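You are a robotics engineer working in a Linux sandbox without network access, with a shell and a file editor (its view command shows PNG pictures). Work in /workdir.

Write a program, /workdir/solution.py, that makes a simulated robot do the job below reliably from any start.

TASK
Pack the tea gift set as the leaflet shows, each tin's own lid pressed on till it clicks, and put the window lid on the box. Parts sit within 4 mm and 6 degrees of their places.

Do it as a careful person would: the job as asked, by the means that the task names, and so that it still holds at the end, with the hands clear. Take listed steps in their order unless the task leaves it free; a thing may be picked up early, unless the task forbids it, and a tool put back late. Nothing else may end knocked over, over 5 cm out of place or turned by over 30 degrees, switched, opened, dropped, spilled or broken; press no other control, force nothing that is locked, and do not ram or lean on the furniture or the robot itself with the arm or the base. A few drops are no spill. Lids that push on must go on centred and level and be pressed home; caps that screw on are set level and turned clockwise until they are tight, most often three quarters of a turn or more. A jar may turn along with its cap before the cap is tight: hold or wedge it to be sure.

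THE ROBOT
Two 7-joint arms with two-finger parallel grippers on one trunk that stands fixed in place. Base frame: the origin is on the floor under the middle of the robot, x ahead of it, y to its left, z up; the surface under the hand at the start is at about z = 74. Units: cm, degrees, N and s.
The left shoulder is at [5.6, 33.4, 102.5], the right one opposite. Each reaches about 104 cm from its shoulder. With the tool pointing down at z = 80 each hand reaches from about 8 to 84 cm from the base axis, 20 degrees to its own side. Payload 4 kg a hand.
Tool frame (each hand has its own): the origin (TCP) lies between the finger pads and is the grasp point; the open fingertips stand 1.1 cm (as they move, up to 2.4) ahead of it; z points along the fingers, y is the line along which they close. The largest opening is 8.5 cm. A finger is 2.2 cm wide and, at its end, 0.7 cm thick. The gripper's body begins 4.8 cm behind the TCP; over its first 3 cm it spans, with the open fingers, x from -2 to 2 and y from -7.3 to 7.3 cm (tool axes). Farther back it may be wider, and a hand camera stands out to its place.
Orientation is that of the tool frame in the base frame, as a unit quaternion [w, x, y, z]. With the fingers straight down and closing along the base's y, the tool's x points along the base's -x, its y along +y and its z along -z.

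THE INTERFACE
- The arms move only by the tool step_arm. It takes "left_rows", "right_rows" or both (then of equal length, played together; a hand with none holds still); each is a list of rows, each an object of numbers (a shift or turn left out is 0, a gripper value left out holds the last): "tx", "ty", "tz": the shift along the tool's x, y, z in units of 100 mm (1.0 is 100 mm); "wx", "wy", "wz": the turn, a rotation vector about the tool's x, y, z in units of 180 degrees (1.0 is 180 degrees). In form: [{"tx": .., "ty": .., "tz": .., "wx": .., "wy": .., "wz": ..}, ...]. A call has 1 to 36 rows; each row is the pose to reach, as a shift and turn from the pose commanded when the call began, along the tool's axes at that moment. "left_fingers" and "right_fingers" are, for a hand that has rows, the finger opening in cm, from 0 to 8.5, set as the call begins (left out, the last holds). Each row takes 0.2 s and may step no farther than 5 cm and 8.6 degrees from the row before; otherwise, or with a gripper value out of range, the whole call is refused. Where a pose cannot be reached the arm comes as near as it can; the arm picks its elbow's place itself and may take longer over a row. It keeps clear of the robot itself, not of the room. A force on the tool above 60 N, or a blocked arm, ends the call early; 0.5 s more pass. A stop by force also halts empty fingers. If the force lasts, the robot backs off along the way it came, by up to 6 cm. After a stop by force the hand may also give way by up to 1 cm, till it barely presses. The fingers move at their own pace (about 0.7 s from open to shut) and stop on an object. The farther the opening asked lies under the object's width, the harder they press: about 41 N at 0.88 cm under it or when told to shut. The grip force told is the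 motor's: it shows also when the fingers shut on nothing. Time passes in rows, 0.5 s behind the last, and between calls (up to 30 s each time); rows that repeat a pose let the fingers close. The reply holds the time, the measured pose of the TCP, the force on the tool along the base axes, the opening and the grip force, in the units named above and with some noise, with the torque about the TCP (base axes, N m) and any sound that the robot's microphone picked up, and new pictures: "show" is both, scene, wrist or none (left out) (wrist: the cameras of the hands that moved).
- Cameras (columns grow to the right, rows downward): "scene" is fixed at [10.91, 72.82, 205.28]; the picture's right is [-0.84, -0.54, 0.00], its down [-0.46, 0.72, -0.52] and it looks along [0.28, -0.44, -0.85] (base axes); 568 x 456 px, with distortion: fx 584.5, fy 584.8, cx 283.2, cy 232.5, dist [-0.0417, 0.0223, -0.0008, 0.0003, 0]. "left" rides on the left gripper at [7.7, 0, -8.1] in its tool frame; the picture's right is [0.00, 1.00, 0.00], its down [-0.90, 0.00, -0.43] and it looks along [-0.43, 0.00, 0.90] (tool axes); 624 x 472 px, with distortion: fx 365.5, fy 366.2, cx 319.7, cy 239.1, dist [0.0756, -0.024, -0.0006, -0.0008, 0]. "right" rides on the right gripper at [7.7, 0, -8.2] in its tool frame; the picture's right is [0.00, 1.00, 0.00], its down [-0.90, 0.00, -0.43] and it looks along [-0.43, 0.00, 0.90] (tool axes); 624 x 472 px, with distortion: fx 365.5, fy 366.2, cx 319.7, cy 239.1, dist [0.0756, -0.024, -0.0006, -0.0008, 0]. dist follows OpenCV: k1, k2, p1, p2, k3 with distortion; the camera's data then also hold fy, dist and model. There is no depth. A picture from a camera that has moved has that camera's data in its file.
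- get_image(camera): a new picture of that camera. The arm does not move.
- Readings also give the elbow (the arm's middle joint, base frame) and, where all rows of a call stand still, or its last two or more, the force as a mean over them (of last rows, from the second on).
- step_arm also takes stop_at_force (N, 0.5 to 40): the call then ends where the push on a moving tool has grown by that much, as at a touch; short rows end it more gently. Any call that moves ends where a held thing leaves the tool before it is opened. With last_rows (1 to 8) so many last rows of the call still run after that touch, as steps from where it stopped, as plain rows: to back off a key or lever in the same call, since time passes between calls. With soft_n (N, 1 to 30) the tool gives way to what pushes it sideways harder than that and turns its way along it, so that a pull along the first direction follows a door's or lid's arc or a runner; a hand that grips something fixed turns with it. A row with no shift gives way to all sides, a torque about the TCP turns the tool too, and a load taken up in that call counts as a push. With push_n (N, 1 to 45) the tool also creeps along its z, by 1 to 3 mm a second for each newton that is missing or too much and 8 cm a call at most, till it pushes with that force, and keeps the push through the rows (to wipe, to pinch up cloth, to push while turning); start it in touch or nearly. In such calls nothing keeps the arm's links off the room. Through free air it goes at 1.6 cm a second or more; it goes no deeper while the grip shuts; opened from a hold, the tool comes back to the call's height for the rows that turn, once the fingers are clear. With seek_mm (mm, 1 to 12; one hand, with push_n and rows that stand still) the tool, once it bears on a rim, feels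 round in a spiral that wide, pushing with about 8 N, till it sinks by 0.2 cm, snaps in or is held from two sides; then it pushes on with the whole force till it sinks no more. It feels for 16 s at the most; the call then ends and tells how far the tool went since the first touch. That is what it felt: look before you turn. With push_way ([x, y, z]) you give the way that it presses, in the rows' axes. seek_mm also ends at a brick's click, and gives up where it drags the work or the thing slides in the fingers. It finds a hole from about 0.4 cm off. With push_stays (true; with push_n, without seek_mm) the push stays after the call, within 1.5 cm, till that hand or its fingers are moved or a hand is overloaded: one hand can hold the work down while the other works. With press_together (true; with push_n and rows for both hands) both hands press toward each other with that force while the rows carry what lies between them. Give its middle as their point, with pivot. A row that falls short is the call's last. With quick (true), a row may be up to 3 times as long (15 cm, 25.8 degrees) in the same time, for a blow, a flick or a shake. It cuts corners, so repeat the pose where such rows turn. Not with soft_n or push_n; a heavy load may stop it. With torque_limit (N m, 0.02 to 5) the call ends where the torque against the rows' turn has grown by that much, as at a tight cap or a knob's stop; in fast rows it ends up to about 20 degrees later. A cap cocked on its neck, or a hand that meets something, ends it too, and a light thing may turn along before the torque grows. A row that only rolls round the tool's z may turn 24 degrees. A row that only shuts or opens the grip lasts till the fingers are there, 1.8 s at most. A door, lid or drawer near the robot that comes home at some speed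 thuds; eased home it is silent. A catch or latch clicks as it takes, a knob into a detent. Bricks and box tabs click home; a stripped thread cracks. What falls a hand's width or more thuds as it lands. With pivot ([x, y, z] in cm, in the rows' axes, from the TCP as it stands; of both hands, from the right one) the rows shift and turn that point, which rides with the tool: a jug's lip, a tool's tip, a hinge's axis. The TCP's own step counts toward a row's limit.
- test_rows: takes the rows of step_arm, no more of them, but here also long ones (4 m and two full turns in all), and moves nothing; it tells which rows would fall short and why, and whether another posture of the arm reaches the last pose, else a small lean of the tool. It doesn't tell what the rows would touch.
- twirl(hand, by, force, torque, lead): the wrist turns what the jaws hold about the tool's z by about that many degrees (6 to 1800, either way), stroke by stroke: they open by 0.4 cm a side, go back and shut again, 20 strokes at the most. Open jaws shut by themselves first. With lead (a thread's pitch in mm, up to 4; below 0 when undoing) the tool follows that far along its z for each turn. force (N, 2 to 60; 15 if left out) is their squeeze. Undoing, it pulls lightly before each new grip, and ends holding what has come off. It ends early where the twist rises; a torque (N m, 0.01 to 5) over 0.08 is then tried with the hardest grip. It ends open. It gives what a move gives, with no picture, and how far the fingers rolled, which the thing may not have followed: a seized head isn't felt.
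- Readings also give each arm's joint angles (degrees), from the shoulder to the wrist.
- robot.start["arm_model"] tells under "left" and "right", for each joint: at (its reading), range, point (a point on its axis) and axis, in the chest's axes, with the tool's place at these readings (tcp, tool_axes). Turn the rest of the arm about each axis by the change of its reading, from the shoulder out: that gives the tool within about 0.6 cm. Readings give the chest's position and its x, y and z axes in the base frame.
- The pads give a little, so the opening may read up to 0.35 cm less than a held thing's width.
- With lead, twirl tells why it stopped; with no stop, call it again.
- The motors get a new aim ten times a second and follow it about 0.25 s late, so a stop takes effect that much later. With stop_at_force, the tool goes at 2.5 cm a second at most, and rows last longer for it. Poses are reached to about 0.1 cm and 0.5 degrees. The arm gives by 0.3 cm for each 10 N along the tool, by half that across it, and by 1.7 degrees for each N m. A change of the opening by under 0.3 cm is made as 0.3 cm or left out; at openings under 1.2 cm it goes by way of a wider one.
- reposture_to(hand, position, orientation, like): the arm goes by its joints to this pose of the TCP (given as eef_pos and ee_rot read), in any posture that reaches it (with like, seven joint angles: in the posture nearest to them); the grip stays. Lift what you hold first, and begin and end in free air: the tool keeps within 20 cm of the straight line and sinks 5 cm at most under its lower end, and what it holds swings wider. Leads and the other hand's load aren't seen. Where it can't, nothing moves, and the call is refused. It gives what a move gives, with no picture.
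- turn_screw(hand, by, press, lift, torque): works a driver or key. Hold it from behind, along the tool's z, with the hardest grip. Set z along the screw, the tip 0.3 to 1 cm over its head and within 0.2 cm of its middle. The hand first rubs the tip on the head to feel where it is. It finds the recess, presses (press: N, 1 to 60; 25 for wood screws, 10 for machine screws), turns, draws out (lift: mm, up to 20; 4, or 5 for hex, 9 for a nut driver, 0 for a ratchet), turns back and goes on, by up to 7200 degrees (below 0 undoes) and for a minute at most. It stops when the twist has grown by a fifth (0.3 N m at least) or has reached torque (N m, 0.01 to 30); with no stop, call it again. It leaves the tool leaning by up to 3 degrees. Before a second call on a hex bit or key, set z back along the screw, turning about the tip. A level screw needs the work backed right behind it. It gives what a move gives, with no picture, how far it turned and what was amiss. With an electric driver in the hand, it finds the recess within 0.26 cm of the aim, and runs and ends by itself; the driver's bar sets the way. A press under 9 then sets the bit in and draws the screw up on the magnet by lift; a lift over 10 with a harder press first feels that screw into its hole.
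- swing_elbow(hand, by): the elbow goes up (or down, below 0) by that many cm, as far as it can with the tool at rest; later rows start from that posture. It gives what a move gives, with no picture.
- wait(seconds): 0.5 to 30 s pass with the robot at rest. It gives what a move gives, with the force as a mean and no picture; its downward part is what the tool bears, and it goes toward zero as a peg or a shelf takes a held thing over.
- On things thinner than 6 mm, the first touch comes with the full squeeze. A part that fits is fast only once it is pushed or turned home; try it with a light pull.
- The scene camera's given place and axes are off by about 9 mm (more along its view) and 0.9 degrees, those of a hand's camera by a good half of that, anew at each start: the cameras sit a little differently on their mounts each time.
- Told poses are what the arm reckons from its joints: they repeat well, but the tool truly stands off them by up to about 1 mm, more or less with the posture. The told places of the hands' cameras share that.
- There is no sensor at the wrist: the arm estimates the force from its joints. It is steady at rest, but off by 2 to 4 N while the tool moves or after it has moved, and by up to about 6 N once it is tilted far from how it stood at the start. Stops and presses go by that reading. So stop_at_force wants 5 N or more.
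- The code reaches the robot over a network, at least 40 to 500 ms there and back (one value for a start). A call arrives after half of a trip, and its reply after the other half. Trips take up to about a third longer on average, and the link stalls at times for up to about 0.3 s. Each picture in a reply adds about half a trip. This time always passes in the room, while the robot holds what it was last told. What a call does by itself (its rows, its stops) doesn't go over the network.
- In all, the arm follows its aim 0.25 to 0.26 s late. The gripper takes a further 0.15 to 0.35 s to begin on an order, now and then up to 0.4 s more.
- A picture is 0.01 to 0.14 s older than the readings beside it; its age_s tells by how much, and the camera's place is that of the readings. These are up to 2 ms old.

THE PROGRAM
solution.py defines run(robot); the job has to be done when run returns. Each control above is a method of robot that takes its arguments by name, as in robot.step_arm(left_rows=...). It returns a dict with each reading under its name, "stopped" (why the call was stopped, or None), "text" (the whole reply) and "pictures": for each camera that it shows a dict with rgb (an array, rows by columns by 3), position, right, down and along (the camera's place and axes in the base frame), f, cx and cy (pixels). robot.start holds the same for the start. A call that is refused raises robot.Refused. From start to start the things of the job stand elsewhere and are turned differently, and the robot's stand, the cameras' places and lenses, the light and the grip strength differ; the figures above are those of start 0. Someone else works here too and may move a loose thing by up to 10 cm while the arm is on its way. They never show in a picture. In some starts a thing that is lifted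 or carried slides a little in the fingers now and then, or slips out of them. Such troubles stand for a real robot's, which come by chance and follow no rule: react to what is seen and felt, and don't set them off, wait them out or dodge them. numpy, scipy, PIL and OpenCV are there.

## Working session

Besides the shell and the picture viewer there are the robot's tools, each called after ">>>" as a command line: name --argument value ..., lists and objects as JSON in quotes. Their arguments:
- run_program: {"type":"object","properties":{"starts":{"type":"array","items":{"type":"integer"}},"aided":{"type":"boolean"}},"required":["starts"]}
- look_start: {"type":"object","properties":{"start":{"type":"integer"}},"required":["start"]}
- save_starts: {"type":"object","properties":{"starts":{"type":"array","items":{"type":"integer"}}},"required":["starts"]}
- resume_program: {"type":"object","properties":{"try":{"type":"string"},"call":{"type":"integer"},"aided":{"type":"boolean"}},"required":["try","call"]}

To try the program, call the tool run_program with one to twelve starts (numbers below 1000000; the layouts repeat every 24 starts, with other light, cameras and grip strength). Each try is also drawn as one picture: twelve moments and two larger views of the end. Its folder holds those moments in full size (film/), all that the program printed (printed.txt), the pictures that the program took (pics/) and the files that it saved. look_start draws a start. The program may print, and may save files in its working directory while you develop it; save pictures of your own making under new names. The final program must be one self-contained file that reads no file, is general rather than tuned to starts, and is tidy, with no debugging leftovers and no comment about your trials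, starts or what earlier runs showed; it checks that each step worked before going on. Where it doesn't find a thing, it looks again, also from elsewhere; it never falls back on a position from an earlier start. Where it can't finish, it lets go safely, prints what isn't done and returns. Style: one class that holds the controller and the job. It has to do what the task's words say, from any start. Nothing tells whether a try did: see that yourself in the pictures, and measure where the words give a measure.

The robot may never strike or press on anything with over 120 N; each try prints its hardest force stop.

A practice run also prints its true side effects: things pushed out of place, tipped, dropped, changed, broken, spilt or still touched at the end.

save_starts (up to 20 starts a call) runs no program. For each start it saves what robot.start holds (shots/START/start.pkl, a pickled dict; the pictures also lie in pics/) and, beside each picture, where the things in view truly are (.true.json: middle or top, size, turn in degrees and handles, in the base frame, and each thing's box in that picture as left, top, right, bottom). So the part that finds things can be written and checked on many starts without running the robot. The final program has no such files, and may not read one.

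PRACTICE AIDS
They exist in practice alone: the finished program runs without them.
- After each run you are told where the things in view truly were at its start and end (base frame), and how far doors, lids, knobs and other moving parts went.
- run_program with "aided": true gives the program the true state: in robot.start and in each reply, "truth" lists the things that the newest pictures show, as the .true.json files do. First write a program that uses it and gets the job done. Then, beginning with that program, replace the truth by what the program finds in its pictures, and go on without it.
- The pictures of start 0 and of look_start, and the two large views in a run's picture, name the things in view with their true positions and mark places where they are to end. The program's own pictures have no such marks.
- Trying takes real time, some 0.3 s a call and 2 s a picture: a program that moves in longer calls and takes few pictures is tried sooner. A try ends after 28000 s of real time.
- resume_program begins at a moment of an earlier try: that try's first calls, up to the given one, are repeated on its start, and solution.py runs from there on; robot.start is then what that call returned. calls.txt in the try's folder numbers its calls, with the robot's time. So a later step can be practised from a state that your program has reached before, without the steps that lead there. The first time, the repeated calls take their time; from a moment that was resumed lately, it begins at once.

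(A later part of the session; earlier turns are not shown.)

```bash
cd /workdir && for r in 057_start330 057_start335 058_start338; do echo == $r; grep -v "step_arm$" runs/$r/calls.txt | grep -v "reposture_to$" | head -20; ls runs/$r/pics | grep png | sed 's/.png//' | tr '\n' ' '; echo; done
```

```text
== 057_start330
000_left 000_right 000_scene 006_left 009_left 011_left 014_left 015_left 017_left 018_left 023_right 026_right 028_right 031_right 032_right 034_right 035_right 039_left 043_left 045_left 050_left 053_left 056_left 060_left 063_left 065_left 069_left 073_left 075_left 077_left 082_right 086_right 091_right 093_right 096_right 098_right 102_left 104_left 106_left 109_left 112_right 115_right 118_right 120_right 122_right 126_left 128_left 130_left 133_left 136_right 139_right 141_right 143_right 148_left 151_left 156_left 158_left 160_left 162_left 166_right 168_right 170_right 172_right 175_left 178_left 180_left 182_left 187_left 190_left 192_left 194_left 203_left 206_left 208_left 210_left 219_left 222_left 224_left 226_left 237_right 240_right 242_right 244_right 255_left 258_left 260_left 262_left 266_left 269_left 271_left 273_left 276_left 279_left 282_left 284_left 288_right 291_right 293_right 298_right 301_right 302_right 303_right 306_right 308_right 310_right 313_right 315_right 
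== 057_start335
000_left 000_right 000_scene 006_left 009_left 011_left 014_left 015_left 017_left 018_left 023_right 026_right 028_right 031_right 032_right 034_right 035_right 039_left 043_left 045_left 050_left 053_left 059_right 063_right 065_right 068_right 073_left 076_left 079_left 081_left 086_right 090_right 092_right 094_right 098_right 102_right 104_right 106_right 111_left 115_left 117_left 119_left 129_right 133_right 135_right 137_right 149_left 153_left 155_left 157_left 168_right 171_right 174_right 176_right 185_right 188_right 190_right 192_right 197_left 200_left 202_left 204_left 208_left 211_left 213_left 215_left 220_right 223_right 225_right 230_right 233_right 234_right 235_right 238_right 244_right 246_right 248_right 251_right 254_left 256_left 258_left 260_left 263_right 266_right 270_right 272_right 275_right 276_right 
== 058_start338
000_left 000_right 000_scene 006_left 010_left 012_left 015_left 016_left 018_left 019_left 024_right 028_right 030_right 033_right 034_right 036_right 037_right 041_left 045_left 047_left 052_left 055_left 061_right 065_right 068_right 071_right 076_left 080_left 085_left 088_left 090_left 092_left 096_right 098_right 101_right 103_right 106_left 109_left 114_left 116_left 119_left 121_left 124_right 127_right 129_right 131_right 134_left 137_left 139_left 141_left 146_right 149_right 152_right 154_right 158_left 162_left 164_left 166_left 171_left 174_left 176_left 178_left 189_right 192_right 194_right 197_right 207_left 211_left 216_left 218_left 221_left 223_left 226_right 228_right 230_right 233_right 236_left 239_left 241_left 243_left 254_right 257_right 260_right 262_right 272_right 275_right 277_right 279_right 282_right 285_right 288_right 290_right 294_left 297_left 299_left 301_left 306_right 309_right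 311_right 315_right 318_right 320_right 321_right 324_right 326_right 328_right 331_right 332_right 
```

```bash
cd /workdir && cat > slip_mont.py <<'E'
import cv2, numpy as np
sets = [('058_start338', '076_left 080_left 088_left 090_left 106_left 109_left 134_left 137_left'),
        ('057_start330', '082_right 086_right 091_right 112_right 115_right 136_right 148_left 151_left'),
        ('057_start335', '238_right 244_right 246_right 248_right 251_right 263_right 266_right 270_right')]
tiles = []
for r, names in sets:
    for n in names.split():
        im = cv2.resize(cv2.imread(f'runs/{r}/pics/{n}.png'), (312, 236), interpolation=cv2.INTER_AREA)
        cv2.putText(im, r[-3:] + ' ' + n, (4, 16), 0, 0.55, (255, 255, 255), 2); tiles.append(im)
cv2.imwrite('view/slips.png', np.vstack([np.hstack(tiles[i:i+4]) for i in range(0, 24, 4)]))
E
python3 slip_mont.py
```

```text
(no output)
```

View /workdir/view/slips.png

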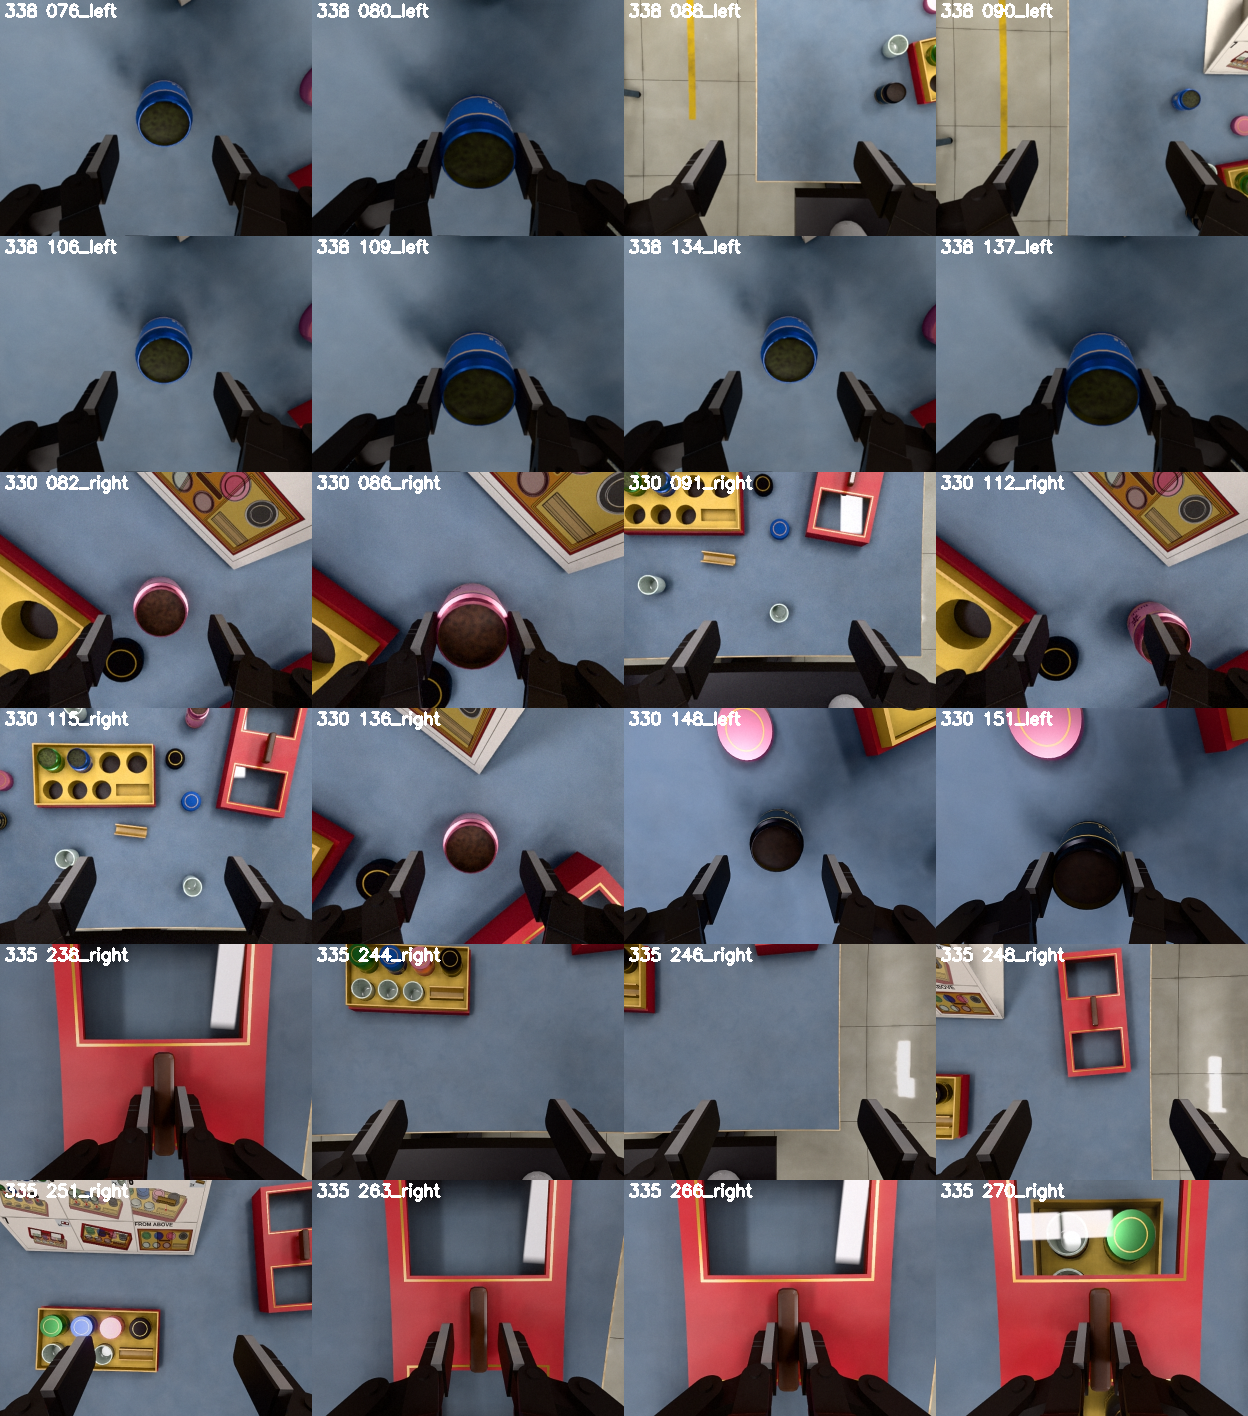

